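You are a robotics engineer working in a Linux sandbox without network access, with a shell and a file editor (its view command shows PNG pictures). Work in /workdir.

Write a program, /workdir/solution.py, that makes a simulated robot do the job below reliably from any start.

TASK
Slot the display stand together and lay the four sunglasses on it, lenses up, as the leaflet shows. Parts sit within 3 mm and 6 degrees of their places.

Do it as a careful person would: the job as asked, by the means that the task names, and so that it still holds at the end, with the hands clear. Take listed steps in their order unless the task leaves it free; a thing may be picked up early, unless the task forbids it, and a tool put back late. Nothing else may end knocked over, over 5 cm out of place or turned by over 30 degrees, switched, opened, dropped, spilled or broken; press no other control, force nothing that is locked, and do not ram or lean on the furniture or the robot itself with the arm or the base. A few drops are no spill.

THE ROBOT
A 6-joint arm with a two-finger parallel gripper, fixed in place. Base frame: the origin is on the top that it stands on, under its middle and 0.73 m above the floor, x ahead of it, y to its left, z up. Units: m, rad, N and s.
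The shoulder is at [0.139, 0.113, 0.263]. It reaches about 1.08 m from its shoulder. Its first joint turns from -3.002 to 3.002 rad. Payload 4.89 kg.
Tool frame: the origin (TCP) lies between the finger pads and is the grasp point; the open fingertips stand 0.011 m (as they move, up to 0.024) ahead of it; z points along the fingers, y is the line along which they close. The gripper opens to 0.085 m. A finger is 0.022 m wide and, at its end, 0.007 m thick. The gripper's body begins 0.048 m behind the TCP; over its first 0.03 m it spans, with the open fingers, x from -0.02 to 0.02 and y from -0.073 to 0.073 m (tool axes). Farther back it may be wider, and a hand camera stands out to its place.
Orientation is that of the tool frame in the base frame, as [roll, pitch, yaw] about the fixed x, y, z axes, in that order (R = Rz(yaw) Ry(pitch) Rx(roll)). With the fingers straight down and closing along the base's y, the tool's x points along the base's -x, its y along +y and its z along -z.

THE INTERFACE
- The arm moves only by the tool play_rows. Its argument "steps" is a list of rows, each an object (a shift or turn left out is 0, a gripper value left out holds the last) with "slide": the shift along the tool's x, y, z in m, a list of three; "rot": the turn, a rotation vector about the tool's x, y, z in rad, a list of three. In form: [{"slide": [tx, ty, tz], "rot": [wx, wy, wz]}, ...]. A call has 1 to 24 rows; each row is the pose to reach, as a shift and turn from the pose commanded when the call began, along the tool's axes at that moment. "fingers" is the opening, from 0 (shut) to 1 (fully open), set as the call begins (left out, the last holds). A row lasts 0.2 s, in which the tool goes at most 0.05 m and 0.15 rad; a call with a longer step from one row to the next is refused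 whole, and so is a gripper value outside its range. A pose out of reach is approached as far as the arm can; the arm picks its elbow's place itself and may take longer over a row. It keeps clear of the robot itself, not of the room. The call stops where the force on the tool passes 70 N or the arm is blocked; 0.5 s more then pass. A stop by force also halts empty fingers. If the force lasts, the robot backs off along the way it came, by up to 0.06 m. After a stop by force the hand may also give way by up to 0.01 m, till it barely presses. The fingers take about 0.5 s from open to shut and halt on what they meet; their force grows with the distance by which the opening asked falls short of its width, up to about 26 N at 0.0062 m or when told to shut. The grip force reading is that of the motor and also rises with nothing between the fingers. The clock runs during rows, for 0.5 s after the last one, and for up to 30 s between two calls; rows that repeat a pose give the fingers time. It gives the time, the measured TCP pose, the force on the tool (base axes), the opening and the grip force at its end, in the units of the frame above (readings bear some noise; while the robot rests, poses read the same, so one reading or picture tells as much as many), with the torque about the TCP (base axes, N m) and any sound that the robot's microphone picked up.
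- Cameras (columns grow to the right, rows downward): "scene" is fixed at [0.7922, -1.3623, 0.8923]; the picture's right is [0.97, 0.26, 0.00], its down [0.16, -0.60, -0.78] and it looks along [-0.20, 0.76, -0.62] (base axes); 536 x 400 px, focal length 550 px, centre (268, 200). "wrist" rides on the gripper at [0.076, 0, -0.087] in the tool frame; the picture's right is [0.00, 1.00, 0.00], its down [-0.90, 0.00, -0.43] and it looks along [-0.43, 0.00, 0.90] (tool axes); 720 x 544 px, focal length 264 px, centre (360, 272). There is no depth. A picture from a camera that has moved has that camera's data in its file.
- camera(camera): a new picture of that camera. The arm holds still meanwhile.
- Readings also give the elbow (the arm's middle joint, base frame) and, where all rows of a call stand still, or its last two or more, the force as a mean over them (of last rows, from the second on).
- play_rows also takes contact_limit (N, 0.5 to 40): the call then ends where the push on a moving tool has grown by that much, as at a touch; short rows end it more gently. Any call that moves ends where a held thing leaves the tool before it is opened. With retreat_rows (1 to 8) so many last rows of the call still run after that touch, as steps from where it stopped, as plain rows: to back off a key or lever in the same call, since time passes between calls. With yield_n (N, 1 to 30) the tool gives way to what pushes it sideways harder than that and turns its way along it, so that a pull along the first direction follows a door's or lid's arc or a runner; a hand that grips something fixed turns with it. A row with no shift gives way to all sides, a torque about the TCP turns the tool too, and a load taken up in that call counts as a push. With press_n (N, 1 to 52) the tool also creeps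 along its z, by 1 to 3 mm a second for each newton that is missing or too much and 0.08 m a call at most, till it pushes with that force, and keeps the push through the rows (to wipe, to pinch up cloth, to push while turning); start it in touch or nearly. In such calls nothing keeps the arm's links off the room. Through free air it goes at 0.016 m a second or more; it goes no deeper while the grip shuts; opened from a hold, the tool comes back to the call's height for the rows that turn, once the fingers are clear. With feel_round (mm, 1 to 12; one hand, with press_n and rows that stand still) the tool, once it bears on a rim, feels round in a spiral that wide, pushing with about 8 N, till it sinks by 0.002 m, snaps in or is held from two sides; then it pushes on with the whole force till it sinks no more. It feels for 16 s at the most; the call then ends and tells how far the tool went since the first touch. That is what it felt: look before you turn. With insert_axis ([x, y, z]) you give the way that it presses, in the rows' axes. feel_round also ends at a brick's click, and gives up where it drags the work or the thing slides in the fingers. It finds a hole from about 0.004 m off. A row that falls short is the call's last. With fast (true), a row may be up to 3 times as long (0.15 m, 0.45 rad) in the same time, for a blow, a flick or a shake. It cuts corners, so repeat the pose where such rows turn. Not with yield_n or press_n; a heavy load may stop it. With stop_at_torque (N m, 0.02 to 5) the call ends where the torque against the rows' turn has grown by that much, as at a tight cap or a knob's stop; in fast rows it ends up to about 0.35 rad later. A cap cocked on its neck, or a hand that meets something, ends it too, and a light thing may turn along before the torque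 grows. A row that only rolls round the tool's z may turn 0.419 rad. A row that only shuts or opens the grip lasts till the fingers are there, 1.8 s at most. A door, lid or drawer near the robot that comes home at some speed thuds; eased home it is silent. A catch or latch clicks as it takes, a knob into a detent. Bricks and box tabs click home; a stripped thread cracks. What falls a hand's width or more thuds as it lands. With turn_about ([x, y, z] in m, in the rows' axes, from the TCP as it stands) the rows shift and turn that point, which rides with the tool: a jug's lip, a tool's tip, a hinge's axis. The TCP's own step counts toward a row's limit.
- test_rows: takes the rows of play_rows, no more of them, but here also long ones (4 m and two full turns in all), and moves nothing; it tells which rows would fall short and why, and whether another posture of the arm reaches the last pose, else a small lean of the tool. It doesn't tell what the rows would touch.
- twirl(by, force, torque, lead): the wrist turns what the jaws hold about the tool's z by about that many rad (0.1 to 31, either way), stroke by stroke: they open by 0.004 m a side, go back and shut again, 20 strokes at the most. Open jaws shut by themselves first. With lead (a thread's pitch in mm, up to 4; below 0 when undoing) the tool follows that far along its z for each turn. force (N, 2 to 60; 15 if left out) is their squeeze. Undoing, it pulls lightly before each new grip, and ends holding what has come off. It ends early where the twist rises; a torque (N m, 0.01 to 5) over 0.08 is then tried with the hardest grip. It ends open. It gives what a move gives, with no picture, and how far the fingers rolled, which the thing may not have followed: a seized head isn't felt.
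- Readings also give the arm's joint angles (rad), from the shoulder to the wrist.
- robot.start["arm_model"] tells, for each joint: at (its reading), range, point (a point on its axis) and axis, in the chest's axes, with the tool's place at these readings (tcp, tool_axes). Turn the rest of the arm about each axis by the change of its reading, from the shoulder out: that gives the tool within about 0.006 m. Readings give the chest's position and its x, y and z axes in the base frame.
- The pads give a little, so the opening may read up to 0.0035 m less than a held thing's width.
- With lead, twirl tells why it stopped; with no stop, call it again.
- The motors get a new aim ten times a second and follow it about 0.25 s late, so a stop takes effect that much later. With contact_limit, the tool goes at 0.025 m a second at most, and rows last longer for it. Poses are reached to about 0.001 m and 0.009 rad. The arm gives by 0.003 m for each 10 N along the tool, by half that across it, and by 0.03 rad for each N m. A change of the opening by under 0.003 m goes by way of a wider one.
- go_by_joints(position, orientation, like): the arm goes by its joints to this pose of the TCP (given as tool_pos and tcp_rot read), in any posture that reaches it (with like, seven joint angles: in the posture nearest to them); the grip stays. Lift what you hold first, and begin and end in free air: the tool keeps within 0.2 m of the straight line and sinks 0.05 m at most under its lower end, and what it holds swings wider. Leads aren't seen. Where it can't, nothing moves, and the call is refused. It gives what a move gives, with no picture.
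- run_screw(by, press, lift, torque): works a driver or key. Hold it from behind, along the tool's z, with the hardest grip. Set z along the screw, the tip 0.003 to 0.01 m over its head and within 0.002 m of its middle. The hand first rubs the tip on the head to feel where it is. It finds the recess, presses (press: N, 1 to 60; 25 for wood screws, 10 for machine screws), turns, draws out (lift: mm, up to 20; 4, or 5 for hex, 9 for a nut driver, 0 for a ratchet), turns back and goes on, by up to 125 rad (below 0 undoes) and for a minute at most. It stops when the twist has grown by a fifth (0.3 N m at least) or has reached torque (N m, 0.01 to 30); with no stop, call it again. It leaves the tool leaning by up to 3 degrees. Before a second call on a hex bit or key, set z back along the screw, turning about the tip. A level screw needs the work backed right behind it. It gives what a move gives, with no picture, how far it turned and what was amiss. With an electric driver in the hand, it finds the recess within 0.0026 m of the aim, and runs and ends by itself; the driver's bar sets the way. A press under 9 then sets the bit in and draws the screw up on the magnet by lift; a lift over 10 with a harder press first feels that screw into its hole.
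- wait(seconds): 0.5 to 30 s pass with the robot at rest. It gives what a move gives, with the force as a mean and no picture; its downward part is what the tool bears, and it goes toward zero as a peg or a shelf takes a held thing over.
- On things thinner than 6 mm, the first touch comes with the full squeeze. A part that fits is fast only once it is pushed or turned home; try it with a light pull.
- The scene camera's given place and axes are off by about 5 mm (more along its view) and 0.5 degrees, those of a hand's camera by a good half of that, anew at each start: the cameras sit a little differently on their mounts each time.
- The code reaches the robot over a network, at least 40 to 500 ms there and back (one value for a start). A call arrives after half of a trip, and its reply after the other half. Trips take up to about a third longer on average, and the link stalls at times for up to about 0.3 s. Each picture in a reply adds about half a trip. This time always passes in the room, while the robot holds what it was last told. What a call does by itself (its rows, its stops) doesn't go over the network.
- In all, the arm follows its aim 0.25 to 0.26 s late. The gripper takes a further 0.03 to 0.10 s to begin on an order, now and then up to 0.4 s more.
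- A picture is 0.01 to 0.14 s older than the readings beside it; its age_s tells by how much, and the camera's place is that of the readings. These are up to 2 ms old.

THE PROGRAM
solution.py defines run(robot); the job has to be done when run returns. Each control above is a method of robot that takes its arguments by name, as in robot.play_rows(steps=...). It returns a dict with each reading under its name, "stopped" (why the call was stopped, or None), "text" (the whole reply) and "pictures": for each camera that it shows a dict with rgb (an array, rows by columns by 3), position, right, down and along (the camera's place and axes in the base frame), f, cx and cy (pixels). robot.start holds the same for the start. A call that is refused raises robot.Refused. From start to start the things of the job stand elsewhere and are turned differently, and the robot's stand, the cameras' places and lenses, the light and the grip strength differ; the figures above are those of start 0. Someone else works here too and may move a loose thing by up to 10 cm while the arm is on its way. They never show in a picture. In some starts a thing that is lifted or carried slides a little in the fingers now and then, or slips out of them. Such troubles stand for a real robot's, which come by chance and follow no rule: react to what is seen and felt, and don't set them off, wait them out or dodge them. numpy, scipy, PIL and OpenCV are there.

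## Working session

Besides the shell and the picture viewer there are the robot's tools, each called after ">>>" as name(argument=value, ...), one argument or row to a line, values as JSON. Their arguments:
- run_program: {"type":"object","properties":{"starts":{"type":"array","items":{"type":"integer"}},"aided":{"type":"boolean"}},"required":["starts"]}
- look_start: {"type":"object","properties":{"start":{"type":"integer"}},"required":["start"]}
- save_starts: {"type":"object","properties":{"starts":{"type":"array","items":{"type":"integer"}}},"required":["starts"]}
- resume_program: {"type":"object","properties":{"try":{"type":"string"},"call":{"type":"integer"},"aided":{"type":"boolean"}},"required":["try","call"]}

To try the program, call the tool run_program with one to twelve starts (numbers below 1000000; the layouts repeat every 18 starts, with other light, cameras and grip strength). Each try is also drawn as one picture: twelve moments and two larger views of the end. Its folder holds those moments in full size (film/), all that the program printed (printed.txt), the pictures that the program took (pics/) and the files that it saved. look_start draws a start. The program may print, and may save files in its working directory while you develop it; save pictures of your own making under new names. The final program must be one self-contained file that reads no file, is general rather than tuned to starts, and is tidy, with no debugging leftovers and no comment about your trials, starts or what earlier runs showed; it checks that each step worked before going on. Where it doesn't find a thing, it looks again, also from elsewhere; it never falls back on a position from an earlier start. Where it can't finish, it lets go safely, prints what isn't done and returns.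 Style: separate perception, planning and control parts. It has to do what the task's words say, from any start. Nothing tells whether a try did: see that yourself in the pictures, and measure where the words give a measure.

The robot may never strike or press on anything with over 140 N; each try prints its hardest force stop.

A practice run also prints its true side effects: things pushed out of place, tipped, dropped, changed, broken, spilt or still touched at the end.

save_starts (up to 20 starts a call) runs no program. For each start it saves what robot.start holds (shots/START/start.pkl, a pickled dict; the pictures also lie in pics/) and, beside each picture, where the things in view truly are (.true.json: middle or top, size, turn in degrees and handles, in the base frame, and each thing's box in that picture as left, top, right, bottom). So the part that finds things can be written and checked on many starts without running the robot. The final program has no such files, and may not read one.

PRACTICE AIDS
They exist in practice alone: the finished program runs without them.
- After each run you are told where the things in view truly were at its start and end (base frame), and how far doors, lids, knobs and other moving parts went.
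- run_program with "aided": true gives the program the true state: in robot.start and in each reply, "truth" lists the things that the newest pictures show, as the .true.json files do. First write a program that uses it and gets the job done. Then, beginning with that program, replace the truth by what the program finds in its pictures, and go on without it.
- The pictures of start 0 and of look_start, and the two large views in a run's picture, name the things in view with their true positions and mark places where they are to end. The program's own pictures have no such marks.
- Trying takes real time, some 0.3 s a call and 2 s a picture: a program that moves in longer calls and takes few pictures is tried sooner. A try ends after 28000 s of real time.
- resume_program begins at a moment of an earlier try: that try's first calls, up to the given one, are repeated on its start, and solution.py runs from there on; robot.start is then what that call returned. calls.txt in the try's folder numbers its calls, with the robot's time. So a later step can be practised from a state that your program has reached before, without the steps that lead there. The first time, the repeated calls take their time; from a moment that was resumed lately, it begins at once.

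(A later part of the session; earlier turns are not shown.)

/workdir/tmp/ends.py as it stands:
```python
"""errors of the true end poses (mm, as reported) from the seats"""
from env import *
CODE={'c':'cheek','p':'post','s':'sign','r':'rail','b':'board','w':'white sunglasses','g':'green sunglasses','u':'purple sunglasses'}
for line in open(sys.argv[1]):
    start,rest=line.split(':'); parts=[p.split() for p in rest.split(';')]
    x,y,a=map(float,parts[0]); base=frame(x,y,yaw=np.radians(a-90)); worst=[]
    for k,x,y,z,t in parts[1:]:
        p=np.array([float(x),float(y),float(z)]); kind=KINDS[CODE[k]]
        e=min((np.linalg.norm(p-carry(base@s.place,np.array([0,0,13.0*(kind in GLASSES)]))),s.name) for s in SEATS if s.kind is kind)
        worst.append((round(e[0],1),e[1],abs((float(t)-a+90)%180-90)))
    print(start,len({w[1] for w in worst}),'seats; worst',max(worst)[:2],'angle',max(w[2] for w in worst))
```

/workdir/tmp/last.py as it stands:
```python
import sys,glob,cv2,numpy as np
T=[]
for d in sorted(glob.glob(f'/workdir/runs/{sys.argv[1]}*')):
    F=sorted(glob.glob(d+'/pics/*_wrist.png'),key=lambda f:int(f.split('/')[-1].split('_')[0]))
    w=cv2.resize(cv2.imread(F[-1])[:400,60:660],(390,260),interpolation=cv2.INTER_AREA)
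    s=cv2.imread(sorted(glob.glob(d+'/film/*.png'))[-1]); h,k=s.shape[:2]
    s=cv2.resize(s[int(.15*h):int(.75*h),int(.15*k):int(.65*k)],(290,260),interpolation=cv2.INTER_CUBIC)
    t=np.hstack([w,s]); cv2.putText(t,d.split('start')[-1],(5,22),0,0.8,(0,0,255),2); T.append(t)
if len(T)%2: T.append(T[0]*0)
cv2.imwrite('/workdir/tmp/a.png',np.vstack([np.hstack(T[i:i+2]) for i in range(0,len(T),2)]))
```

View /workdir/tmp/a.png

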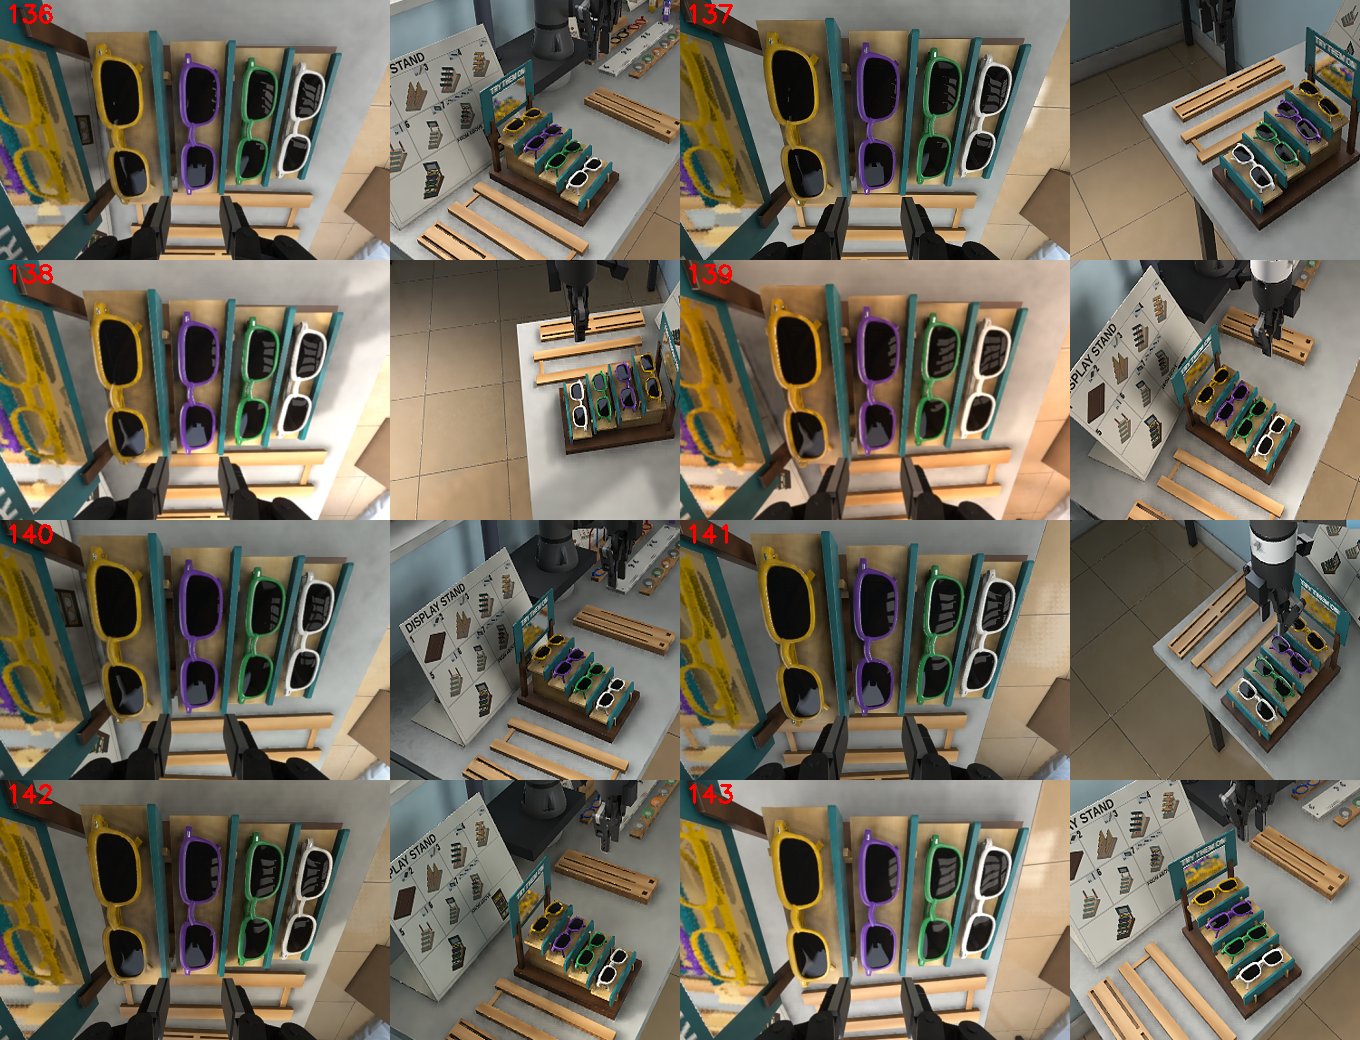

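>>> run_program(
  starts=[144,145,146,147,148,149,150,151],
)

```text
start 144: the program ran to its end; ended at 1254 s after 538 calls; force stops 0; side effects: none; picture: runs/066_start144/film.png
truly, at the start (base frame, m): stand base middle [0.474, -0.379, 0.009], turned 88.0 degrees; stepped cheek middle [0.426, -0.081, 0.057], turned 83.0 degrees; forked post middle [0.598, -0.095, 0.075], turned 83.0 degrees; stepped cheek middle [0.43, -0.045, 0.057], turned 83.0 degrees; forked post middle [0.605, -0.039, 0.075], turned 83.0 degrees; mirror sign middle [0.453, -0.01, 0.054], turned 173.0 degrees; front rail middle [0.533, -0.707, 0.018], turned 180.0 degrees; shelf board middle [0.518, -0.61, 0.015], turned 177.0 degrees; white sunglasses middle [0.542, -0.157, 0.013], turned -176.0 degrees; front rail middle [0.361, -0.705, 0.018], turned 180.0 degrees; shelf board middle [0.333, -0.6, 0.015], turned 177.0 degrees; green sunglasses middle [0.335, -0.231, 0.013], turned 175.0 degrees; front rail middle [0.534, -0.671, 0.018], turned 180.0 degrees; shelf board middle [0.523, -0.531, 0.015], turned 177.0 degrees; purple sunglasses middle [0.495, -0.228, 0.013], turned 178.0 degrees; front rail middle [0.362, -0.669, 0.018], turned 180.0 degrees
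truly, at the end (base frame, m): stand base middle [0.474, -0.379, 0.009], turned 88.0 degrees; stepped cheek middle [0.485, -0.329, 0.057], turned 88.0 degrees; forked post middle [0.344, -0.302, 0.076], turned 88.0 degrees; stepped cheek middle [0.483, -0.429, 0.057], turned 88.0 degrees; forked post middle [0.338, -0.446, 0.076], turned 88.0 degrees; mirror sign middle [0.341, -0.373, 0.172], turned 88.0 degrees; front rail middle [0.541, -0.382, 0.06], turned 89.0 degrees; shelf board middle [0.449, -0.378, 0.085], turned 88.0 degrees; white sunglasses middle [0.575, -0.383, 0.057], turned 88.0 degrees; front rail middle [0.415, -0.377, 0.104], turned 89.0 degrees; shelf board middle [0.386, -0.375, 0.107], turned 89.0 degrees; green sunglasses middle [0.514, -0.381, 0.079], turned 90.0 degrees; front rail middle [0.604, -0.384, 0.038], turned 89.0 degrees; shelf board middle [0.575, -0.383, 0.041], turned 88.0 degrees; purple sunglasses middle [0.45, -0.378, 0.101], turned 88.0 degrees; front rail middle [0.479, -0.379, 0.082], turned 88.0 degrees
rail of step 4: the rail slipped out of the fingers
green sunglasses: the green sunglasses has been moved
The stand is complete.

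start 145: the program ran to its end; ended at 1032 s after 508 calls; force stops 0; side effects: none; picture: runs/066_start145/film.png
truly, at the start (base frame, m): stand base middle [0.455, -0.432, 0.009], turned 89.0 degrees; stepped cheek middle [0.304, -0.116, 0.057], turned 76.0 degrees; forked post middle [0.473, -0.149, 0.075], turned 76.0 degrees; stepped cheek middle [0.312, -0.081, 0.057], turned 76.0 degrees; forked post middle [0.487, -0.095, 0.075], turned 76.0 degrees; mirror sign middle [0.339, -0.049, 0.054], turned 166.0 degrees; front rail middle [0.521, -0.758, 0.018], turned 180.0 degrees; shelf board middle [0.54, -0.666, 0.015], turned 178.0 degrees; white sunglasses middle [0.531, -0.231, 0.013], turned 178.0 degrees; front rail middle [0.349, -0.758, 0.018], turned 180.0 degrees; shelf board middle [0.354, -0.66, 0.015], turned 178.0 degrees; green sunglasses middle [0.343, -0.29, 0.013], turned -179.0 degrees; front rail middle [0.521, -0.722, 0.018], turned 180.0 degrees; shelf board middle [0.543, -0.586, 0.015], turned 178.0 degrees; purple sunglasses middle [0.507, -0.295, 0.013], turned 174.0 degrees; front rail middle [0.349, -0.722, 0.018], turned 180.0 degrees
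truly, at the end (base frame, m): stand base middle [0.455, -0.432, 0.009], turned 88.0 degrees; stepped cheek middle [0.466, -0.383, 0.057], turned 88.0 degrees; forked post middle [0.324, -0.357, 0.076], turned 88.0 degrees; stepped cheek middle [0.463, -0.483, 0.057], turned 88.0 degrees; forked post middle [0.32, -0.501, 0.076], turned 88.0 degrees; mirror sign middle [0.323, -0.429, 0.172], turned 88.0 degrees; front rail middle [0.522, -0.435, 0.06], turned 89.0 degrees; shelf board middle [0.367, -0.43, 0.107], turned -91.0 degrees; white sunglasses middle [0.556, -0.435, 0.057], turned 88.0 degrees; front rail middle [0.396, -0.431, 0.104], turned 89.0 degrees; shelf board middle [0.43, -0.432, 0.085], turned 88.0 degrees; green sunglasses middle [0.493, -0.434, 0.079], turned 88.0 degrees; front rail middle [0.585, -0.436, 0.038], turned 89.0 degrees; shelf board middle [0.556, -0.435, 0.041], turned 89.0 degrees; purple sunglasses middle [0.43, -0.431, 0.101], turned 88.0 degrees; front rail middle [0.459, -0.433, 0.082], turned 88.0 degrees
The stand is complete.

start 146: the program ran to its end; ended at 987 s after 471 calls; force stops 0; side effects: none; picture: runs/066_start146/film.png
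truly, at the start (base frame, m): stand base middle [0.434, -0.339, 0.009], turned 89.0 degrees; stepped cheek middle [0.421, -0.014, 0.057], turned 89.0 degrees; forked post middle [0.594, -0.009, 0.075], turned 89.0 degrees; stepped cheek middle [0.421, 0.022, 0.057], turned 89.0 degrees; forked post middle [0.595, 0.047, 0.075], turned 89.0 degrees; mirror sign middle [0.44, 0.059, 0.054], turned 179.0 degrees; front rail middle [0.535, -0.669, 0.018], turned 180.0 degrees; shelf board middle [0.533, -0.575, 0.015], turned 178.0 degrees; white sunglasses middle [0.517, -0.124, 0.013], turned 177.0 degrees; front rail middle [0.363, -0.668, 0.018], turned 180.0 degrees; shelf board middle [0.347, -0.569, 0.015], turned 178.0 degrees; green sunglasses middle [0.339, -0.203, 0.013], turned 172.0 degrees; front rail middle [0.535, -0.633, 0.018], turned 180.0 degrees; shelf board middle [0.536, -0.495, 0.015], turned 178.0 degrees; purple sunglasses middle [0.545, -0.189, 0.013], turned -171.0 degrees; front rail middle [0.363, -0.632, 0.018], turned 180.0 degrees
truly, at the end (base frame, m): stand base middle [0.434, -0.339, 0.009], turned 89.0 degrees; stepped cheek middle [0.444, -0.29, 0.057], turned 89.0 degrees; forked post middle [0.301, -0.266, 0.076], turned 89.0 degrees; stepped cheek middle [0.444, -0.389, 0.057], turned 89.0 degrees; forked post middle [0.3, -0.41, 0.076], turned 89.0 degrees; mirror sign middle [0.301, -0.338, 0.172], turned 89.0 degrees; front rail middle [0.375, -0.339, 0.104], turned 90.0 degrees; shelf board middle [0.346, -0.338, 0.107], turned 90.0 degrees; white sunglasses middle [0.535, -0.34, 0.057], turned 89.0 degrees; front rail middle [0.439, -0.34, 0.082], turned 90.0 degrees; shelf board middle [0.409, -0.339, 0.085],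 turned 90.0 degrees; green sunglasses middle [0.472, -0.34, 0.079], turned 89.0 degrees; front rail middle [0.565, -0.341, 0.038], turned 90.0 degrees; shelf board middle [0.535, -0.341, 0.041], turned 90.0 degrees; purple sunglasses middle [0.409, -0.34, 0.101], turned 89.0 degrees; front rail middle [0.502, -0.34, 0.06], turned 90.0 degrees
The stand is complete.

start 147: the program ran to its end; ended at 1248 s after 616 calls; force stops 0; side effects: none; picture: runs/066_start147/film.png
truly, at the start (base frame, m): stand base middle [0.386, -0.429, 0.009], turned 94.0 degrees; stepped cheek middle [0.323, -0.103, 0.057], turned 80.0 degrees; forked post middle [0.495, -0.125, 0.075], turned 80.0 degrees; stepped cheek middle [0.329, -0.068, 0.057], turned 80.0 degrees; forked post middle [0.505, -0.07, 0.075], turned 80.0 degrees; mirror sign middle [0.354, -0.034, 0.054], turned 170.0 degrees; front rail middle [0.466, -0.767, 0.018], turned 178.0 degrees; shelf board middle [0.503, -0.662, 0.015], turned 180.0 degrees; white sunglasses middle [0.463, -0.198, 0.013], turned -178.0 degrees; front rail middle [0.294, -0.761, 0.018], turned 178.0 degrees; shelf board middle [0.317, -0.66, 0.015], turned 180.0 degrees; green sunglasses middle [0.295, -0.288, 0.013], turned -173.0 degrees; front rail middle [0.467, -0.731, 0.018], turned 178.0 degrees; shelf board middle [0.503, -0.582, 0.015], turned 180.0 degrees; purple sunglasses middle [0.463, -0.289, 0.013], turned -174.0 degrees; front rail middle [0.295, -0.725, 0.018], turned 178.0 degrees
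truly, at the end (base frame, m): stand base middle [0.385, -0.429, 0.009], turned 93.0 degrees; stepped cheek middle [0.392, -0.379, 0.057], turned 94.0 degrees; forked post middle [0.249, -0.366, 0.076], turned 94.0 degrees; stepped cheek middle [0.399, -0.479, 0.057], turned 94.0 degrees; forked post middle [0.257, -0.509, 0.076], turned 93.0 degrees; mirror sign middle [0.253, -0.438, 0.172], turned 93.0 degrees; front rail middle [0.327, -0.433, 0.104], turned 94.0 degrees; shelf board middle [0.298, -0.435, 0.107], turned 94.0 degrees; white sunglasses middle [0.487, -0.424, 0.057], turned 94.0 degrees; front rail middle [0.39, -0.429, 0.082], turned 94.0 degrees; shelf board middle [0.361, -0.431, 0.085], turned 94.0 degrees; green sunglasses middle [0.423, -0.428, 0.079], turned 93.0 degrees; front rail middle [0.516, -0.421, 0.038], turned 94.0 degrees; shelf board middle [0.487, -0.423, 0.041], turned 94.0 degrees; purple sunglasses middle [0.361, -0.432, 0.101], turned 93.0 degrees; front rail middle [0.453, -0.425, 0.06], turned 94.0 degrees
rail of step 2: the rail does not go in
purple sunglasses: the purple sunglasses has been moved
The stand is complete.

start 148: the program ran to its end; ended at 1048 s after 499 calls; force stops 0; side effects: none; picture: runs/066_start148/film.png
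truly, at the start (base frame, m): stand base middle [0.375, -0.38, 0.009], turned 86.0 degrees; stepped cheek middle [0.33, -0.057, 0.057], turned 85.0 degrees; forked post middle [0.503, -0.066, 0.075], turned 85.0 degrees; stepped cheek middle [0.333, -0.022, 0.057], turned 85.0 degrees; forked post middle [0.508, -0.01, 0.075], turned 85.0 degrees; mirror sign middle [0.355, 0.014, 0.054], turned 175.0 degrees; front rail middle [0.47, -0.715, 0.018], turned -179.0 degrees; shelf board middle [0.476, -0.611, 0.015], turned -178.0 degrees; white sunglasses middle [0.508, -0.135, 0.013], turned 178.0 degrees; front rail middle [0.298, -0.718, 0.018], turned -179.0 degrees; shelf board middle [0.29, -0.618, 0.015], turned -178.0 degrees; green sunglasses middle [0.263, -0.243, 0.013], turned -178.0 degrees; front rail middle [0.469, -0.679, 0.018], turned -179.0 degrees; shelf board middle [0.473, -0.531, 0.015], turned -178.0 degrees; purple sunglasses middle [0.442, -0.237, 0.013], turned 175.0 degrees; front rail middle [0.297, -0.682, 0.018], turned -179.0 degrees
truly, at the end (base frame, m): stand base middle [0.375, -0.38, 0.009], turned 86.0 degrees; stepped cheek middle [0.388, -0.331, 0.057], turned 86.0 degrees; forked post middle [0.247, -0.298, 0.076], turned 86.0 degrees; stepped cheek middle [0.38, -0.43, 0.057], turned 86.0 degrees; forked post middle [0.236, -0.441, 0.076], turned 86.0 degrees; mirror sign middle [0.241, -0.37, 0.172], turned 86.0 degrees; front rail middle [0.379, -0.38, 0.082], turned 86.0 degrees; shelf board middle [0.287, -0.373, 0.107], turned 86.0 degrees; white sunglasses middle [0.476, -0.387, 0.057], turned 85.0 degrees; front rail middle [0.316, -0.375, 0.104], turned 86.0 degrees; shelf board middle [0.35, -0.378, 0.085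], turned 86.0 degrees; green sunglasses middle [0.413, -0.383, 0.079], turned 85.0 degrees; front rail middle [0.504, -0.39, 0.038], turned 86.0 degrees; shelf board middle [0.475, -0.387, 0.041], turned 85.0 degrees; purple sunglasses middle [0.35, -0.378, 0.101], turned 85.0 degrees; front rail middle [0.442, -0.385, 0.06], turned 86.0 degrees
The stand is complete.

start 149: the program ran to its end; ended at 980 s after 466 calls; force stops 0; side effects: none; picture: runs/066_start149/film.png
truly, at the start (base frame, m): stand base middle [0.462, -0.434, 0.009], turned 94.0 degrees; stepped cheek middle [0.378, -0.132, 0.057], turned 90.0 degrees; forked post middle [0.551, -0.122, 0.075], turned 90.0 degrees; stepped cheek middle [0.378, -0.096, 0.057], turned 90.0 degrees; forked post middle [0.551, -0.067, 0.075], turned 90.0 degrees; mirror sign middle [0.396, -0.058, 0.054], turned -180.0 degrees; front rail middle [0.542, -0.765, 0.018], turned -179.0 degrees; shelf board middle [0.509, -0.666, 0.015], turned 178.0 degrees; white sunglasses middle [0.511, -0.19, 0.013], turned -172.0 degrees; front rail middle [0.37, -0.768, 0.018], turned -179.0 degrees; shelf board middle [0.323, -0.659, 0.015], turned 178.0 degrees; green sunglasses middle [0.355, -0.295, 0.013], turned -175.0 degrees; front rail middle [0.541, -0.729, 0.018], turned -179.0 degrees; shelf board middle [0.512, -0.586, 0.015], turned 178.0 degrees; purple sunglasses middle [0.527, -0.275, 0.013], turned -160.0 degrees; front rail middle [0.369, -0.732, 0.018], turned -179.0 degrees
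truly, at the end (base frame, m): stand base middle [0.462, -0.435, 0.009], turned 94.0 degrees; stepped cheek middle [0.468, -0.384, 0.057], turned 94.0 degrees; forked post middle [0.324, -0.372, 0.076], turned 94.0 degrees; stepped cheek middle [0.476, -0.484, 0.057], turned 94.0 degrees; forked post middle [0.334, -0.516, 0.076], turned 94.0 degrees; mirror sign middle [0.329, -0.444, 0.172], turned 94.0 degrees; front rail middle [0.529, -0.43, 0.06], turned 94.0 degrees; shelf board middle [0.437, -0.436, 0.085], turned 95.0 degrees; white sunglasses middle [0.562, -0.428, 0.057], turned 94.0 degrees; front rail middle [0.403, -0.439, 0.104], turned 95.0 degrees; shelf board middle [0.374, -0.441, 0.107], turned 94.0 degrees; green sunglasses middle [0.5, -0.432, 0.079], turned 93.0 degrees; front rail middle [0.592, -0.426, 0.038], turned 95.0 degrees; shelf board middle [0.563, -0.428, 0.041], turned 94.0 degrees; purple sunglasses middle [0.437, -0.436, 0.101], turned 94.0 degrees; front rail middle [0.466, -0.435, 0.082], turned 95.0 degrees
The stand is complete.

start 150: the program ran to its end; ended at 1153 s after 491 calls; force stops 0; side effects: none; picture: runs/066_start150/film.png
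truly, at the start (base frame, m): stand base middle [0.3, -0.427, 0.009], turned 95.0 degrees; stepped cheek middle [0.301, -0.137, 0.057], turned 100.0 degrees; forked post middle [0.47, -0.099, 0.075], turned 100.0 degrees; stepped cheek middle [0.294, -0.101, 0.057], turned 100.0 degrees; forked post middle [0.46, -0.043, 0.075], turned 100.0 degrees; mirror sign middle [0.306, -0.061, 0.054], turned -170.0 degrees; front rail middle [0.421, -0.758, 0.018], turned 180.0 degrees; shelf board middle [0.429, -0.653, 0.015], turned -177.0 degrees; white sunglasses middle [0.439, -0.225, 0.013], turned 173.0 degrees; front rail middle [0.249, -0.758, 0.018], turned 180.0 degrees; shelf board middle [0.243, -0.662, 0.015], turned -177.0 degrees; green sunglasses middle [0.246, -0.283, 0.013], turned -173.0 degrees; front rail middle [0.421, -0.722, 0.018], turned 180.0 degrees; shelf board middle [0.425, -0.573, 0.015], turned -177.0 degrees; purple sunglasses middle [0.42, -0.287, 0.013], turned -178.0 degrees; front rail middle [0.249, -0.722, 0.018], turned 180.0 degrees
truly, at the end (base frame, m): stand base middle [0.299, -0.427, 0.009], turned 94.0 degrees; stepped cheek middle [0.304, -0.376, 0.057], turned 94.0 degrees; forked post middle [0.16, -0.365, 0.076], turned 95.0 degrees; stepped cheek middle [0.312, -0.476, 0.057], turned 94.0 degrees; forked post middle [0.172, -0.509, 0.076], turned 95.0 degrees; mirror sign middle [0.166, -0.437, 0.172], turned 95.0 degrees; front rail middle [0.24, -0.432, 0.104], turned 94.0 degrees; shelf board middle [0.211, -0.433, 0.107], turned 94.0 degrees; white sunglasses middle [0.4, -0.419, 0.057], turned 94.0 degrees; front rail middle [0.303, -0.427, 0.082], turned 94.0 degrees; shelf board middle [0.273, -0.429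, 0.085], turned 94.0 degrees; green sunglasses middle [0.338, -0.423, 0.079], turned 94.0 degrees; front rail middle [0.428, -0.417, 0.038], turned 94.0 degrees; shelf board middle [0.399, -0.419, 0.041], turned 94.0 degrees; purple sunglasses middle [0.274, -0.429, 0.101], turned 94.0 degrees; front rail middle [0.366, -0.422, 0.06], turned 94.0 degrees
The stand is complete.

start 151: the program ran to its end; ended at 1090 s after 470 calls; force stops 0; side effects: none; picture: runs/066_start151/film.png
truly, at the start (base frame, m): stand base middle [0.45, -0.432, 0.009], turned 93.0 degrees; stepped cheek middle [0.353, -0.134, 0.057], turned 95.0 degrees; forked post middle [0.525, -0.112, 0.075], turned 95.0 degrees; stepped cheek middle [0.35, -0.098, 0.057], turned 95.0 degrees; forked post middle [0.52, -0.056, 0.075], turned 95.0 degrees; mirror sign middle [0.365, -0.059, 0.054], turned -175.0 degrees; front rail middle [0.51, -0.756, 0.018], turned -177.0 degrees; shelf board middle [0.527, -0.655, 0.015], turned 179.0 degrees; white sunglasses middle [0.522, -0.201, 0.013], turned -178.0 degrees; front rail middle [0.338, -0.764, 0.018], turned -177.0 degrees; shelf board middle [0.341, -0.652, 0.015], turned 179.0 degrees; green sunglasses middle [0.314, -0.282, 0.013], turned 179.0 degrees; front rail middle [0.508, -0.72, 0.018], turned -177.0 degrees; shelf board middle [0.528, -0.575, 0.015], turned 179.0 degrees; purple sunglasses middle [0.526, -0.287, 0.013], turned 176.0 degrees; front rail middle [0.337, -0.728, 0.018], turned -177.0 degrees
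truly, at the end (base frame, m): stand base middle [0.45, -0.432, 0.009], turned 93.0 degrees; stepped cheek middle [0.458, -0.382, 0.057], turned 93.0 degrees; forked post middle [0.314, -0.366, 0.076], turned 93.0 degrees; stepped cheek middle [0.463, -0.481, 0.057], turned 93.0 degrees; forked post middle [0.321, -0.51, 0.076], turned 93.0 degrees; mirror sign middle [0.318, -0.438, 0.172], turned 92.0 degrees; front rail middle [0.518, -0.429, 0.06], turned 93.0 degrees; shelf board middle [0.363, -0.436, 0.107], turned 93.0 degrees; white sunglasses middle [0.553, -0.428, 0.057], turned 93.0 degrees; front rail middle [0.392, -0.435, 0.104], turned 93.0 degrees; shelf board middle [0.426, -0.433, 0.085], turned 94.0 degrees; green sunglasses middle [0.49, -0.43, 0.079], turned 93.0 degrees; front rail middle [0.581, -0.426, 0.038], turned 93.0 degrees; shelf board middle [0.552, -0.427, 0.041], turned 93.0 degrees; purple sunglasses middle [0.427, -0.434, 0.101], turned 93.0 degrees; front rail middle [0.455, -0.432, 0.082], turned 93.0 degrees
The stand is complete.
```

```bash
cd /workdir/tmp; cat > e066.txt <<'EOF'
144:474 -379 88;c 485 -329 57 88;p 344 -302 76 88;c 483 -429 57 88;p 338 -446 76 88;s 341 -373 172 88;r 541 -382 60 89;b 449 -378 85 88;w 575 -383 57 88;r 415 -377 104 89;b 386 -375 107 89;g 514 -381 79 90;r 604 -384 38 89;b 575 -383 41 88;u 450 -378 101 88;r 479 -379 82 88
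145:455 -432 88;c 466 -383 57 88;p 324 -357 76 88;c 463 -483 57 88;p 320 -501 76 88;s 323 -429 172 88;r 522 -435 60 89;b 367 -430 107 -91;w 556 -435 57 88;r 396 -431 104 89;b 430 -432 85 88;g 493 -434 79 88;r 585 -436 38 89;b 556 -435 41 89;u 430 -431 101 88;r 459 -433 82 88
146:434 -339 89;c 444 -290 57 89;p 301 -266 76 89;c 444 -389 57 89;p 300 -410 76 89;s 301 -338 172 89;r 375 -339 104 90;b 346 -338 107 90;w 535 -340 57 89;r 439 -340 82 90;b 409 -339 85 90;g 472 -340 79 89;r 565 -341 38 90;b 535 -341 41 90;u 409 -340 101 89;r 502 -340 60 90
147:385 -429 93;c 392 -379 57 94;p 249 -366 76 94;c 399 -479 57 94;p 257 -509 76 93;s 253 -438 172 93;r 327 -433 104 94;b 298 -435 107 94;w 487 -424 57 94;r 390 -429 82 94;b 361 -431 85 94;g 423 -428 79 93;r 516 -421 38 94;b 487 -423 41 94;u 361 -432 101 93;r 453 -425 60 94
148:375 -380 86;c 388 -331 57 86;p 247 -298 76 86;c 380 -430 57 86;p 236 -441 76 86;s 241 -370 172 86;r 379 -380 82 86;b 287 -373 107 86;w 476 -387 57 85;r 316 -375 104 86;b 350 -378 85 86;g 413 -383 79 85;r 504 -390 38 86;b 475 -387 41 85;u 350 -378 101 85;r 442 -385 60 86
149:462 -435 94;c 468 -384 57 94;p 324 -372 76 94;c 476 -484 57 94;p 334 -516 76 94;s 329 -444 172 94;r 529 -430 60 94;b 437 -436 85 95;w 562 -428 57 94;r 403 -439 104 95;b 374 -441 107 94;g 500 -432 79 93;r 592 -426 38 95;b 563 -428 41 94;u 437 -436 101 94;r 466 -435 82 95
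150:299 -427 94;c 304 -376 57 94;p 160 -365 76 95;c 312 -476 57 94;p 172 -509 76 95;s 166 -437 172 95;r 240 -432 104 94;b 211 -433 107 94;w 400 -419 57 94;r 303 -427 82 94;b 273 -429 85 94;g 338 -423 79 94;r 428 -417 38 94;b 399 -419 41 94;u 274 -429 101 94;r 366 -422 60 94
151:450 -432 93;c 458 -382 57 93;p 314 -366 76 93;c 463 -481 57 93;p 321 -510 76 93;s 318 -438 172 92;r 518 -429 60 93;b 363 -436 107 93;w 553 -428 57 93;r 392 -435 104 93;b 426 -433 85 94;g 490 -430 79 93;r 581 -426 38 93;b 552 -427 41 93;u 427 -434 101 93;r 455 -432 82 93
EOF
python3 ends.py e066.txt; python3 last.py 066; head -5 ../runs/066_start147/calls.txt | cut -c1-250; wc -l ../runs/066_start147/calls.txt
```

```text
144 15 seats; worst (np.float64(1.8), 'green sunglasses') angle 2.0
145 15 seats; worst (np.float64(1.9), 'sign') angle 1.0
146 15 seats; worst (np.float64(1.8), 'first post') angle 1.0
147 15 seats; worst (np.float64(2.2), 'sign') angle 1.0
148 15 seats; worst (np.float64(2.0), 'second post') angle 1.0
149 15 seats; worst (np.float64(1.2), 'white sunglasses') angle 1.0
150 15 seats; worst (np.float64(1.5), 'rail of step 1') angle 1.0
151 15 seats; worst (np.float64(2.2), 'white sunglasses') angle 1.0
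1 1.2 s play_rows
2 4.4 s play_rows
3 4.5 s camera
4 13.3 s play_rows
5 14.9 s play_rows
616 ../runs/066_start147/calls.txt
```

View /workdir/tmp/a.png

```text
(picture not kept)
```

```bash
cd /workdir; cmp solution.py tmp/clean_065.py && echo same; ls runs | tail -3
```

```text
same
066_start149
066_start150
066_start151
```

>>> run_program(
  starts=[152,153,1000,2003,3010,4019,5031,6044],
)

```text
start 152: the program ran to its end; ended at 977 s after 464 calls; force stops 0; side effects: none; picture: runs/067_start152/film.png
truly, at the start (base frame, m): stand base middle [0.44, -0.44, 0.009], turned 90.0 degrees; stepped cheek middle [0.421, -0.157, 0.057], turned 90.0 degrees; forked post middle [0.594, -0.149, 0.075], turned 90.0 degrees; stepped cheek middle [0.421, -0.121, 0.057], turned 90.0 degrees; forked post middle [0.594, -0.093, 0.075], turned 90.0 degrees; mirror sign middle [0.439, -0.084, 0.054], turned -180.0 degrees; front rail middle [0.51, -0.76, 0.018], turned 179.0 degrees; shelf board middle [0.542, -0.658, 0.015], turned 179.0 degrees; white sunglasses middle [0.539, -0.22, 0.013], turned -168.0 degrees; front rail middle [0.338, -0.757, 0.018], turned 179.0 degrees; shelf board middle [0.356, -0.654, 0.015], turned 179.0 degrees; green sunglasses middle [0.353, -0.285, 0.013], turned 172.0 degrees; front rail middle [0.51, -0.724, 0.018], turned 179.0 degrees; shelf board middle [0.543, -0.578, 0.015], turned 179.0 degrees; purple sunglasses middle [0.545, -0.289, 0.013], turned 177.0 degrees; front rail middle [0.338, -0.721, 0.018], turned 179.0 degrees
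truly, at the end (base frame, m): stand base middle [0.439, -0.44, 0.009], turned 90.0 degrees; stepped cheek middle [0.449, -0.39, 0.057], turned 90.0 degrees; forked post middle [0.306, -0.368, 0.076], turned 90.0 degrees; stepped cheek middle [0.449, -0.49, 0.057], turned 90.0 degrees; forked post middle [0.307, -0.512, 0.076], turned 90.0 degrees; mirror sign middle [0.307, -0.44, 0.172], turned 90.0 degrees; front rail middle [0.507, -0.44, 0.06], turned 90.0 degrees; shelf board middle [0.351, -0.44, 0.107], turned 90.0 degrees; white sunglasses middle [0.541, -0.439, 0.057], turned 89.0 degrees; front rail middle [0.38, -0.44, 0.104], turned 90.0 degrees; shelf board middle [0.414, -0.44, 0.085], turned 90.0 degrees; green sunglasses middle [0.477, -0.44, 0.079], turned 89.0 degrees; front rail middle [0.57, -0.44, 0.038], turned 90.0 degrees; shelf board middle [0.541, -0.44, 0.041], turned 90.0 degrees; purple sunglasses middle [0.415, -0.44, 0.101], turned 89.0 degrees; front rail middle [0.444, -0.44, 0.082], turned 90.0 degrees
The stand is complete.

start 153: the program ran to its end; ended at 990 s after 465 calls; force stops 0; side effects: none; picture: runs/067_start153/film.png
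truly, at the start (base frame, m): stand base middle [0.409, -0.434, 0.009], turned 87.0 degrees; stepped cheek middle [0.326, -0.117, 0.057], turned 89.0 degrees; forked post middle [0.499, -0.111, 0.075], turned 89.0 degrees; stepped cheek middle [0.327, -0.081, 0.057], turned 89.0 degrees; forked post middle [0.5, -0.055, 0.075], turned 89.0 degrees; mirror sign middle [0.345, -0.044, 0.054], turned 179.0 degrees; front rail middle [0.471, -0.758, 0.018], turned 180.0 degrees; shelf board middle [0.495, -0.667, 0.015], turned 180.0 degrees; white sunglasses middle [0.501, -0.19, 0.013], turned 172.0 degrees; front rail middle [0.299, -0.758, 0.018], turned 180.0 degrees; shelf board middle [0.309, -0.666, 0.015], turned 180.0 degrees; green sunglasses middle [0.268, -0.284, 0.013], turned -169.0 degrees; front rail middle [0.471, -0.722, 0.018], turned 180.0 degrees; shelf board middle [0.495, -0.587, 0.015], turned 180.0 degrees; purple sunglasses middle [0.484, -0.288, 0.013], turned 177.0 degrees; front rail middle [0.299, -0.722, 0.018], turned 180.0 degrees
truly, at the end (base frame, m): stand base middle [0.41, -0.434, 0.009], turned 87.0 degrees; stepped cheek middle [0.422, -0.385, 0.057], turned 87.0 degrees; forked post middle [0.28, -0.356, 0.076], turned 88.0 degrees; stepped cheek middle [0.418, -0.485, 0.057], turned 87.0 degrees; forked post middle [0.273, -0.5, 0.076], turned 87.0 degrees; mirror sign middle [0.277, -0.428, 0.172], turned 87.0 degrees; front rail middle [0.477, -0.437, 0.06], turned 88.0 degrees; shelf board middle [0.322, -0.43, 0.107], turned 88.0 degrees; white sunglasses middle [0.511, -0.439, 0.057], turned 87.0 degrees; front rail middle [0.351, -0.432, 0.104], turned 88.0 degrees; shelf board middle [0.385, -0.433, 0.085],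 turned 88.0 degrees; green sunglasses middle [0.449, -0.436, 0.079], turned 88.0 degrees; front rail middle [0.54, -0.44, 0.038], turned 88.0 degrees; shelf board middle [0.511, -0.439, 0.041], turned 88.0 degrees; purple sunglasses middle [0.386, -0.434, 0.101], turned 88.0 degrees; front rail middle [0.414, -0.435, 0.082], turned 88.0 degrees
The stand is complete.

start 1000: the program ran to its end; ended at 1271 s after 575 calls; force stops 0; side effects: none; picture: runs/067_start1000/film.png
truly, at the start (base frame, m): stand base middle [0.363, -0.394, 0.009], turned 91.0 degrees; stepped cheek middle [0.374, -0.066, 0.057], turned 85.0 degrees; forked post middle [0.547, -0.074, 0.075], turned 85.0 degrees; stepped cheek middle [0.378, -0.03, 0.057], turned 85.0 degrees; forked post middle [0.553, -0.018, 0.075], turned 85.0 degrees; mirror sign middle [0.399, 0.006, 0.054], turned 175.0 degrees; front rail middle [0.482, -0.706, 0.018], turned -180.0 degrees; shelf board middle [0.478, -0.611, 0.015], turned 180.0 degrees; white sunglasses middle [0.469, -0.15, 0.013], turned -179.0 degrees; front rail middle [0.31, -0.707, 0.018], turned -180.0 degrees; shelf board middle [0.292, -0.611, 0.015], turned 180.0 degrees; green sunglasses middle [0.3, -0.245, 0.013], turned -176.0 degrees; front rail middle [0.482, -0.67, 0.018], turned -180.0 degrees; shelf board middle [0.478, -0.531, 0.015], turned 180.0 degrees; purple sunglasses middle [0.502, -0.219, 0.013], turned -172.0 degrees; front rail middle [0.31, -0.671, 0.018], turned -180.0 degrees
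truly, at the end (base frame, m): stand base middle [0.363, -0.394, 0.009], turned 91.0 degrees; stepped cheek middle [0.371, -0.344, 0.057], turned 91.0 degrees; forked post middle [0.228, -0.326, 0.076], turned 91.0 degrees; stepped cheek middle [0.374, -0.444, 0.057], turned 91.0 degrees; forked post middle [0.232, -0.47, 0.076], turned 91.0 degrees; mirror sign middle [0.23, -0.398, 0.172], turned 91.0 degrees; front rail middle [0.304, -0.396, 0.104], turned 92.0 degrees; shelf board middle [0.275, -0.397, 0.107], turned 92.0 degrees; white sunglasses middle [0.464, -0.393, 0.057], turned 91.0 degrees; front rail middle [0.368, -0.395, 0.082], turned 92.0 degrees; shelf board middle [0.338, -0.395, 0.085], turned 92.0 degrees; green sunglasses middle [0.401, -0.394, 0.079], turned 91.0 degrees; front rail middle [0.494, -0.391, 0.038], turned 92.0 degrees; shelf board middle [0.464, -0.392, 0.041], turned 92.0 degrees; purple sunglasses middle [0.338, -0.397, 0.101], turned 91.0 degrees; front rail middle [0.431, -0.393, 0.06], turned 92.0 degrees
white sunglasses: the fingers missed the white sunglasses
The stand is complete.

start 2003: the program ran to its end; ended at 1802 s after 747 calls; force stops 0; side effects: none; picture: runs/067_start2003/film.png
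truly, at the start (base frame, m): stand base middle [0.462, -0.434, 0.009], turned 94.0 degrees; stepped cheek middle [0.378, -0.132, 0.057], turned 90.0 degrees; forked post middle [0.551, -0.122, 0.075], turned 90.0 degrees; stepped cheek middle [0.378, -0.096, 0.057], turned 90.0 degrees; forked post middle [0.551, -0.067, 0.075], turned 90.0 degrees; mirror sign middle [0.396, -0.058, 0.054], turned -180.0 degrees; front rail middle [0.542, -0.765, 0.018], turned -179.0 degrees; shelf board middle [0.509, -0.666, 0.015], turned 178.0 degrees; white sunglasses middle [0.511, -0.19, 0.013], turned -172.0 degrees; front rail middle [0.37, -0.768, 0.018], turned -179.0 degrees; shelf board middle [0.323, -0.659, 0.015], turned 178.0 degrees; green sunglasses middle [0.355, -0.295, 0.013], turned -175.0 degrees; front rail middle [0.541, -0.729, 0.018], turned -179.0 degrees; shelf board middle [0.512, -0.586, 0.015], turned 178.0 degrees; purple sunglasses middle [0.527, -0.275, 0.013], turned -160.0 degrees; front rail middle [0.369, -0.732, 0.018], turned -179.0 degrees
truly, at the end (base frame, m): stand base middle [0.461, -0.435, 0.009], turned 94.0 degrees; stepped cheek middle [0.468, -0.384, 0.057], turned 94.0 degrees; forked post middle [0.324, -0.372, 0.076], turned 94.0 degrees; stepped cheek middle [0.475, -0.484, 0.057], turned 94.0 degrees; forked post middle [0.334, -0.516, 0.076], turned 94.0 degrees; mirror sign middle [0.329, -0.444, 0.172], turned -86.0 degrees; front rail middle [0.529, -0.43, 0.06], turned 95.0 degrees; shelf board middle [0.437, -0.437, 0.085], turned 95.0 degrees; white sunglasses middle [0.562, -0.428, 0.057], turned 93.0 degrees; front rail middle [0.403, -0.439, 0.104], turned 95.0 degrees; shelf board middle [0.374, -0.441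, 0.107], turned 95.0 degrees; green sunglasses middle [0.5, -0.433, 0.079], turned 95.0 degrees; front rail middle [0.592, -0.426, 0.038], turned 95.0 degrees; shelf board middle [0.563, -0.428, 0.041], turned 95.0 degrees; purple sunglasses middle [0.438, -0.437, 0.101], turned 95.0 degrees; front rail middle [0.466, -0.434, 0.082], turned 95.0 degrees
board of step 4: the board slipped out of the fingers
sign: the sign does not go in
sign: the sign does not go in
purple sunglasses: the purple sunglasses is not where it was
The stand is complete.

start 3010: the program ran to its end; ended at 1153 s after 532 calls; force stops 0; side effects: none; picture: runs/067_start3010/film.png
truly, at the start (base frame, m): stand base middle [0.375, -0.38, 0.009], turned 86.0 degrees; stepped cheek middle [0.33, -0.057, 0.057], turned 85.0 degrees; forked post middle [0.503, -0.066, 0.075], turned 85.0 degrees; stepped cheek middle [0.333, -0.022, 0.057], turned 85.0 degrees; forked post middle [0.508, -0.01, 0.075], turned 85.0 degrees; mirror sign middle [0.355, 0.014, 0.054], turned 175.0 degrees; front rail middle [0.47, -0.715, 0.018], turned -179.0 degrees; shelf board middle [0.476, -0.611, 0.015], turned -178.0 degrees; white sunglasses middle [0.508, -0.135, 0.013], turned 178.0 degrees; front rail middle [0.298, -0.718, 0.018], turned -179.0 degrees; shelf board middle [0.29, -0.618, 0.015], turned -178.0 degrees; green sunglasses middle [0.263, -0.243, 0.013], turned -178.0 degrees; front rail middle [0.469, -0.679, 0.018], turned -179.0 degrees; shelf board middle [0.473, -0.531, 0.015], turned -178.0 degrees; purple sunglasses middle [0.442, -0.237, 0.013], turned 175.0 degrees; front rail middle [0.297, -0.682, 0.018], turned -179.0 degrees
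truly, at the end (base frame, m): stand base middle [0.374, -0.38, 0.009], turned 86.0 degrees; stepped cheek middle [0.387, -0.331, 0.057], turned 86.0 degrees; forked post middle [0.247, -0.298, 0.076], turned 86.0 degrees; stepped cheek middle [0.38, -0.43, 0.057], turned 86.0 degrees; forked post middle [0.236, -0.441, 0.076], turned 86.0 degrees; mirror sign middle [0.241, -0.369, 0.172], turned 85.0 degrees; front rail middle [0.378, -0.38, 0.082], turned 86.0 degrees; shelf board middle [0.286, -0.373, 0.107], turned 85.0 degrees; white sunglasses middle [0.475, -0.388, 0.057], turned 85.0 degrees; front rail middle [0.315, -0.375, 0.104], turned 86.0 degrees; shelf board middle [0.349, -0.378, 0.085], turned 86.0 degrees; green sunglasses middle [0.412, -0.383, 0.079], turned 85.0 degrees; front rail middle [0.504, -0.39, 0.038], turned 86.0 degrees; shelf board middle [0.475, -0.387, 0.041], turned 86.0 degrees; purple sunglasses middle [0.35, -0.378, 0.101], turned 86.0 degrees; front rail middle [0.441, -0.385, 0.06], turned 86.0 degrees
white sunglasses: the white sunglasses has been moved
The stand is complete.

start 4019: the program ran to its end; ended at 1177 s after 491 calls; force stops 0; side effects: none; picture: runs/067_start4019/film.png
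truly, at the start (base frame, m): stand base middle [0.462, -0.434, 0.009], turned 94.0 degrees; stepped cheek middle [0.378, -0.131, 0.057], turned 90.0 degrees; forked post middle [0.551, -0.122, 0.075], turned 90.0 degrees; stepped cheek middle [0.378, -0.095, 0.057], turned 90.0 degrees; forked post middle [0.551, -0.066, 0.075], turned 90.0 degrees; mirror sign middle [0.396, -0.058, 0.054], turned -180.0 degrees; front rail middle [0.542, -0.765, 0.018], turned -179.0 degrees; shelf board middle [0.509, -0.666, 0.015], turned 178.0 degrees; white sunglasses middle [0.511, -0.19, 0.013], turned -172.0 degrees; front rail middle [0.37, -0.768, 0.018], turned -179.0 degrees; shelf board middle [0.323, -0.658, 0.015], turned 178.0 degrees; green sunglasses middle [0.355, -0.295, 0.013], turned -175.0 degrees; front rail middle [0.541, -0.729, 0.018], turned -179.0 degrees; shelf board middle [0.512, -0.586, 0.015], turned 178.0 degrees; purple sunglasses middle [0.527, -0.275, 0.013], turned -160.0 degrees; front rail middle [0.369, -0.732, 0.018], turned -179.0 degrees
truly, at the end (base frame, m): stand base middle [0.461, -0.434, 0.009], turned 94.0 degrees; stepped cheek middle [0.468, -0.384, 0.057], turned 94.0 degrees; forked post middle [0.324, -0.372, 0.076], turned 94.0 degrees; stepped cheek middle [0.475, -0.484, 0.057], turned 94.0 degrees; forked post middle [0.334, -0.515, 0.076], turned 94.0 degrees; mirror sign middle [0.329, -0.444, 0.172], turned 94.0 degrees; front rail middle [0.529, -0.43, 0.06], turned 94.0 degrees; shelf board middle [0.437, -0.436, 0.085], turned 94.0 degrees; white sunglasses middle [0.561, -0.428, 0.057], turned 93.0 degrees; front rail middle [0.403, -0.439, 0.104], turned 95.0 degrees; shelf board middle [0.374, -0.44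, 0.107], turned 94.0 degrees; green sunglasses middle [0.5, -0.432, 0.079], turned 93.0 degrees; front rail middle [0.592, -0.426, 0.038], turned 94.0 degrees; shelf board middle [0.563, -0.428, 0.041], turned 94.0 degrees; purple sunglasses middle [0.437, -0.438, 0.101], turned 94.0 degrees; front rail middle [0.466, -0.434, 0.082], turned 94.0 degrees
white sunglasses: the white sunglasses is not where it was
The stand is complete.

start 5031: the program ran to its end; ended at 1006 s after 468 calls; force stops 0; side effects: none; picture: runs/067_start5031/film.png
truly, at the start (base frame, m): stand base middle [0.409, -0.434, 0.009], turned 87.0 degrees; stepped cheek middle [0.326, -0.117, 0.057], turned 89.0 degrees; forked post middle [0.499, -0.11, 0.075], turned 89.0 degrees; stepped cheek middle [0.326, -0.081, 0.057], turned 89.0 degrees; forked post middle [0.499, -0.054, 0.075], turned 89.0 degrees; mirror sign middle [0.344, -0.043, 0.054], turned 179.0 degrees; front rail middle [0.47, -0.758, 0.018], turned -180.0 degrees; shelf board middle [0.495, -0.667, 0.015], turned 180.0 degrees; white sunglasses middle [0.5, -0.19, 0.013], turned 172.0 degrees; front rail middle [0.298, -0.758, 0.018], turned -180.0 degrees; shelf board middle [0.309, -0.666, 0.015], turned 180.0 degrees; green sunglasses middle [0.267, -0.284, 0.013], turned -169.0 degrees; front rail middle [0.47, -0.722, 0.018], turned -180.0 degrees; shelf board middle [0.495, -0.587, 0.015], turned 180.0 degrees; purple sunglasses middle [0.483, -0.288, 0.013], turned 178.0 degrees; front rail middle [0.298, -0.722, 0.018], turned -180.0 degrees
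truly, at the end (base frame, m): stand base middle [0.409, -0.434, 0.009], turned 87.0 degrees; stepped cheek middle [0.421, -0.385, 0.057], turned 87.0 degrees; forked post middle [0.279, -0.356, 0.076], turned 87.0 degrees; stepped cheek middle [0.417, -0.484, 0.057], turned 87.0 degrees; forked post middle [0.273, -0.5, 0.076], turned 88.0 degrees; mirror sign middle [0.276, -0.428, 0.172], turned 87.0 degrees; front rail middle [0.477, -0.437, 0.06], turned 88.0 degrees; shelf board middle [0.322, -0.43, 0.107], turned 88.0 degrees; white sunglasses middle [0.51, -0.439, 0.057], turned 87.0 degrees; front rail middle [0.351, -0.432, 0.104], turned 88.0 degrees; shelf board middle [0.384, -0.433, 0.085], turned 88.0 degrees; green sunglasses middle [0.447, -0.437, 0.079], turned 88.0 degrees; front rail middle [0.54, -0.44, 0.038], turned 88.0 degrees; shelf board middle [0.51, -0.439, 0.041], turned 88.0 degrees; purple sunglasses middle [0.384, -0.434, 0.101], turned 87.0 degrees; front rail middle [0.414, -0.434, 0.082], turned 88.0 degrees
The stand is complete.

start 6044: the program ran to its end; ended at 1103 s after 484 calls; force stops 0; side effects: none; picture: runs/067_start6044/film.png
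truly, at the start (base frame, m): stand base middle [0.399, -0.421, 0.009], turned 91.0 degrees; stepped cheek middle [0.347, -0.127, 0.057], turned 91.0 degrees; forked post middle [0.52, -0.116, 0.075], turned 91.0 degrees; stepped cheek middle [0.347, -0.091, 0.057], turned 91.0 degrees; forked post middle [0.519, -0.061, 0.075], turned 91.0 degrees; mirror sign middle [0.364, -0.054, 0.054], turned -179.0 degrees; front rail middle [0.532, -0.761, 0.018], turned 179.0 degrees; shelf board middle [0.547, -0.643, 0.015], turned -176.0 degrees; white sunglasses middle [0.511, -0.203, 0.013], turned -169.0 degrees; front rail middle [0.36, -0.758, 0.018], turned 179.0 degrees; shelf board middle [0.361, -0.656, 0.015], turned -176.0 degrees; green sunglasses middle [0.346, -0.29, 0.013], turned -179.0 degrees; front rail middle [0.532, -0.725, 0.018], turned 179.0 degrees; shelf board middle [0.541, -0.564, 0.015], turned -176.0 degrees; purple sunglasses middle [0.503, -0.294, 0.013], turned 180.0 degrees; front rail middle [0.36, -0.722, 0.018], turned 179.0 degrees
truly, at the end (base frame, m): stand base middle [0.399, -0.421, 0.009], turned 91.0 degrees; stepped cheek middle [0.407, -0.371, 0.057], turned 91.0 degrees; forked post middle [0.265, -0.351, 0.076], turned 91.0 degrees; stepped cheek middle [0.409, -0.47, 0.057], turned 91.0 degrees; forked post middle [0.267, -0.495, 0.076], turned 91.0 degrees; mirror sign middle [0.266, -0.423, 0.172], turned 91.0 degrees; front rail middle [0.34, -0.422, 0.104], turned 91.0 degrees; shelf board middle [0.311, -0.422, 0.107], turned 91.0 degrees; white sunglasses middle [0.5, -0.418, 0.057], turned 90.0 degrees; front rail middle [0.403, -0.421, 0.082], turned 91.0 degrees; shelf board middle [0.373, -0.421, 0.085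], turned 91.0 degrees; green sunglasses middle [0.436, -0.42, 0.079], turned 90.0 degrees; front rail middle [0.529, -0.418, 0.038], turned 91.0 degrees; shelf board middle [0.5, -0.419, 0.041], turned 91.0 degrees; purple sunglasses middle [0.373, -0.421, 0.101], turned 91.0 degrees; front rail middle [0.466, -0.419, 0.06], turned 91.0 degrees
The stand is complete.
```

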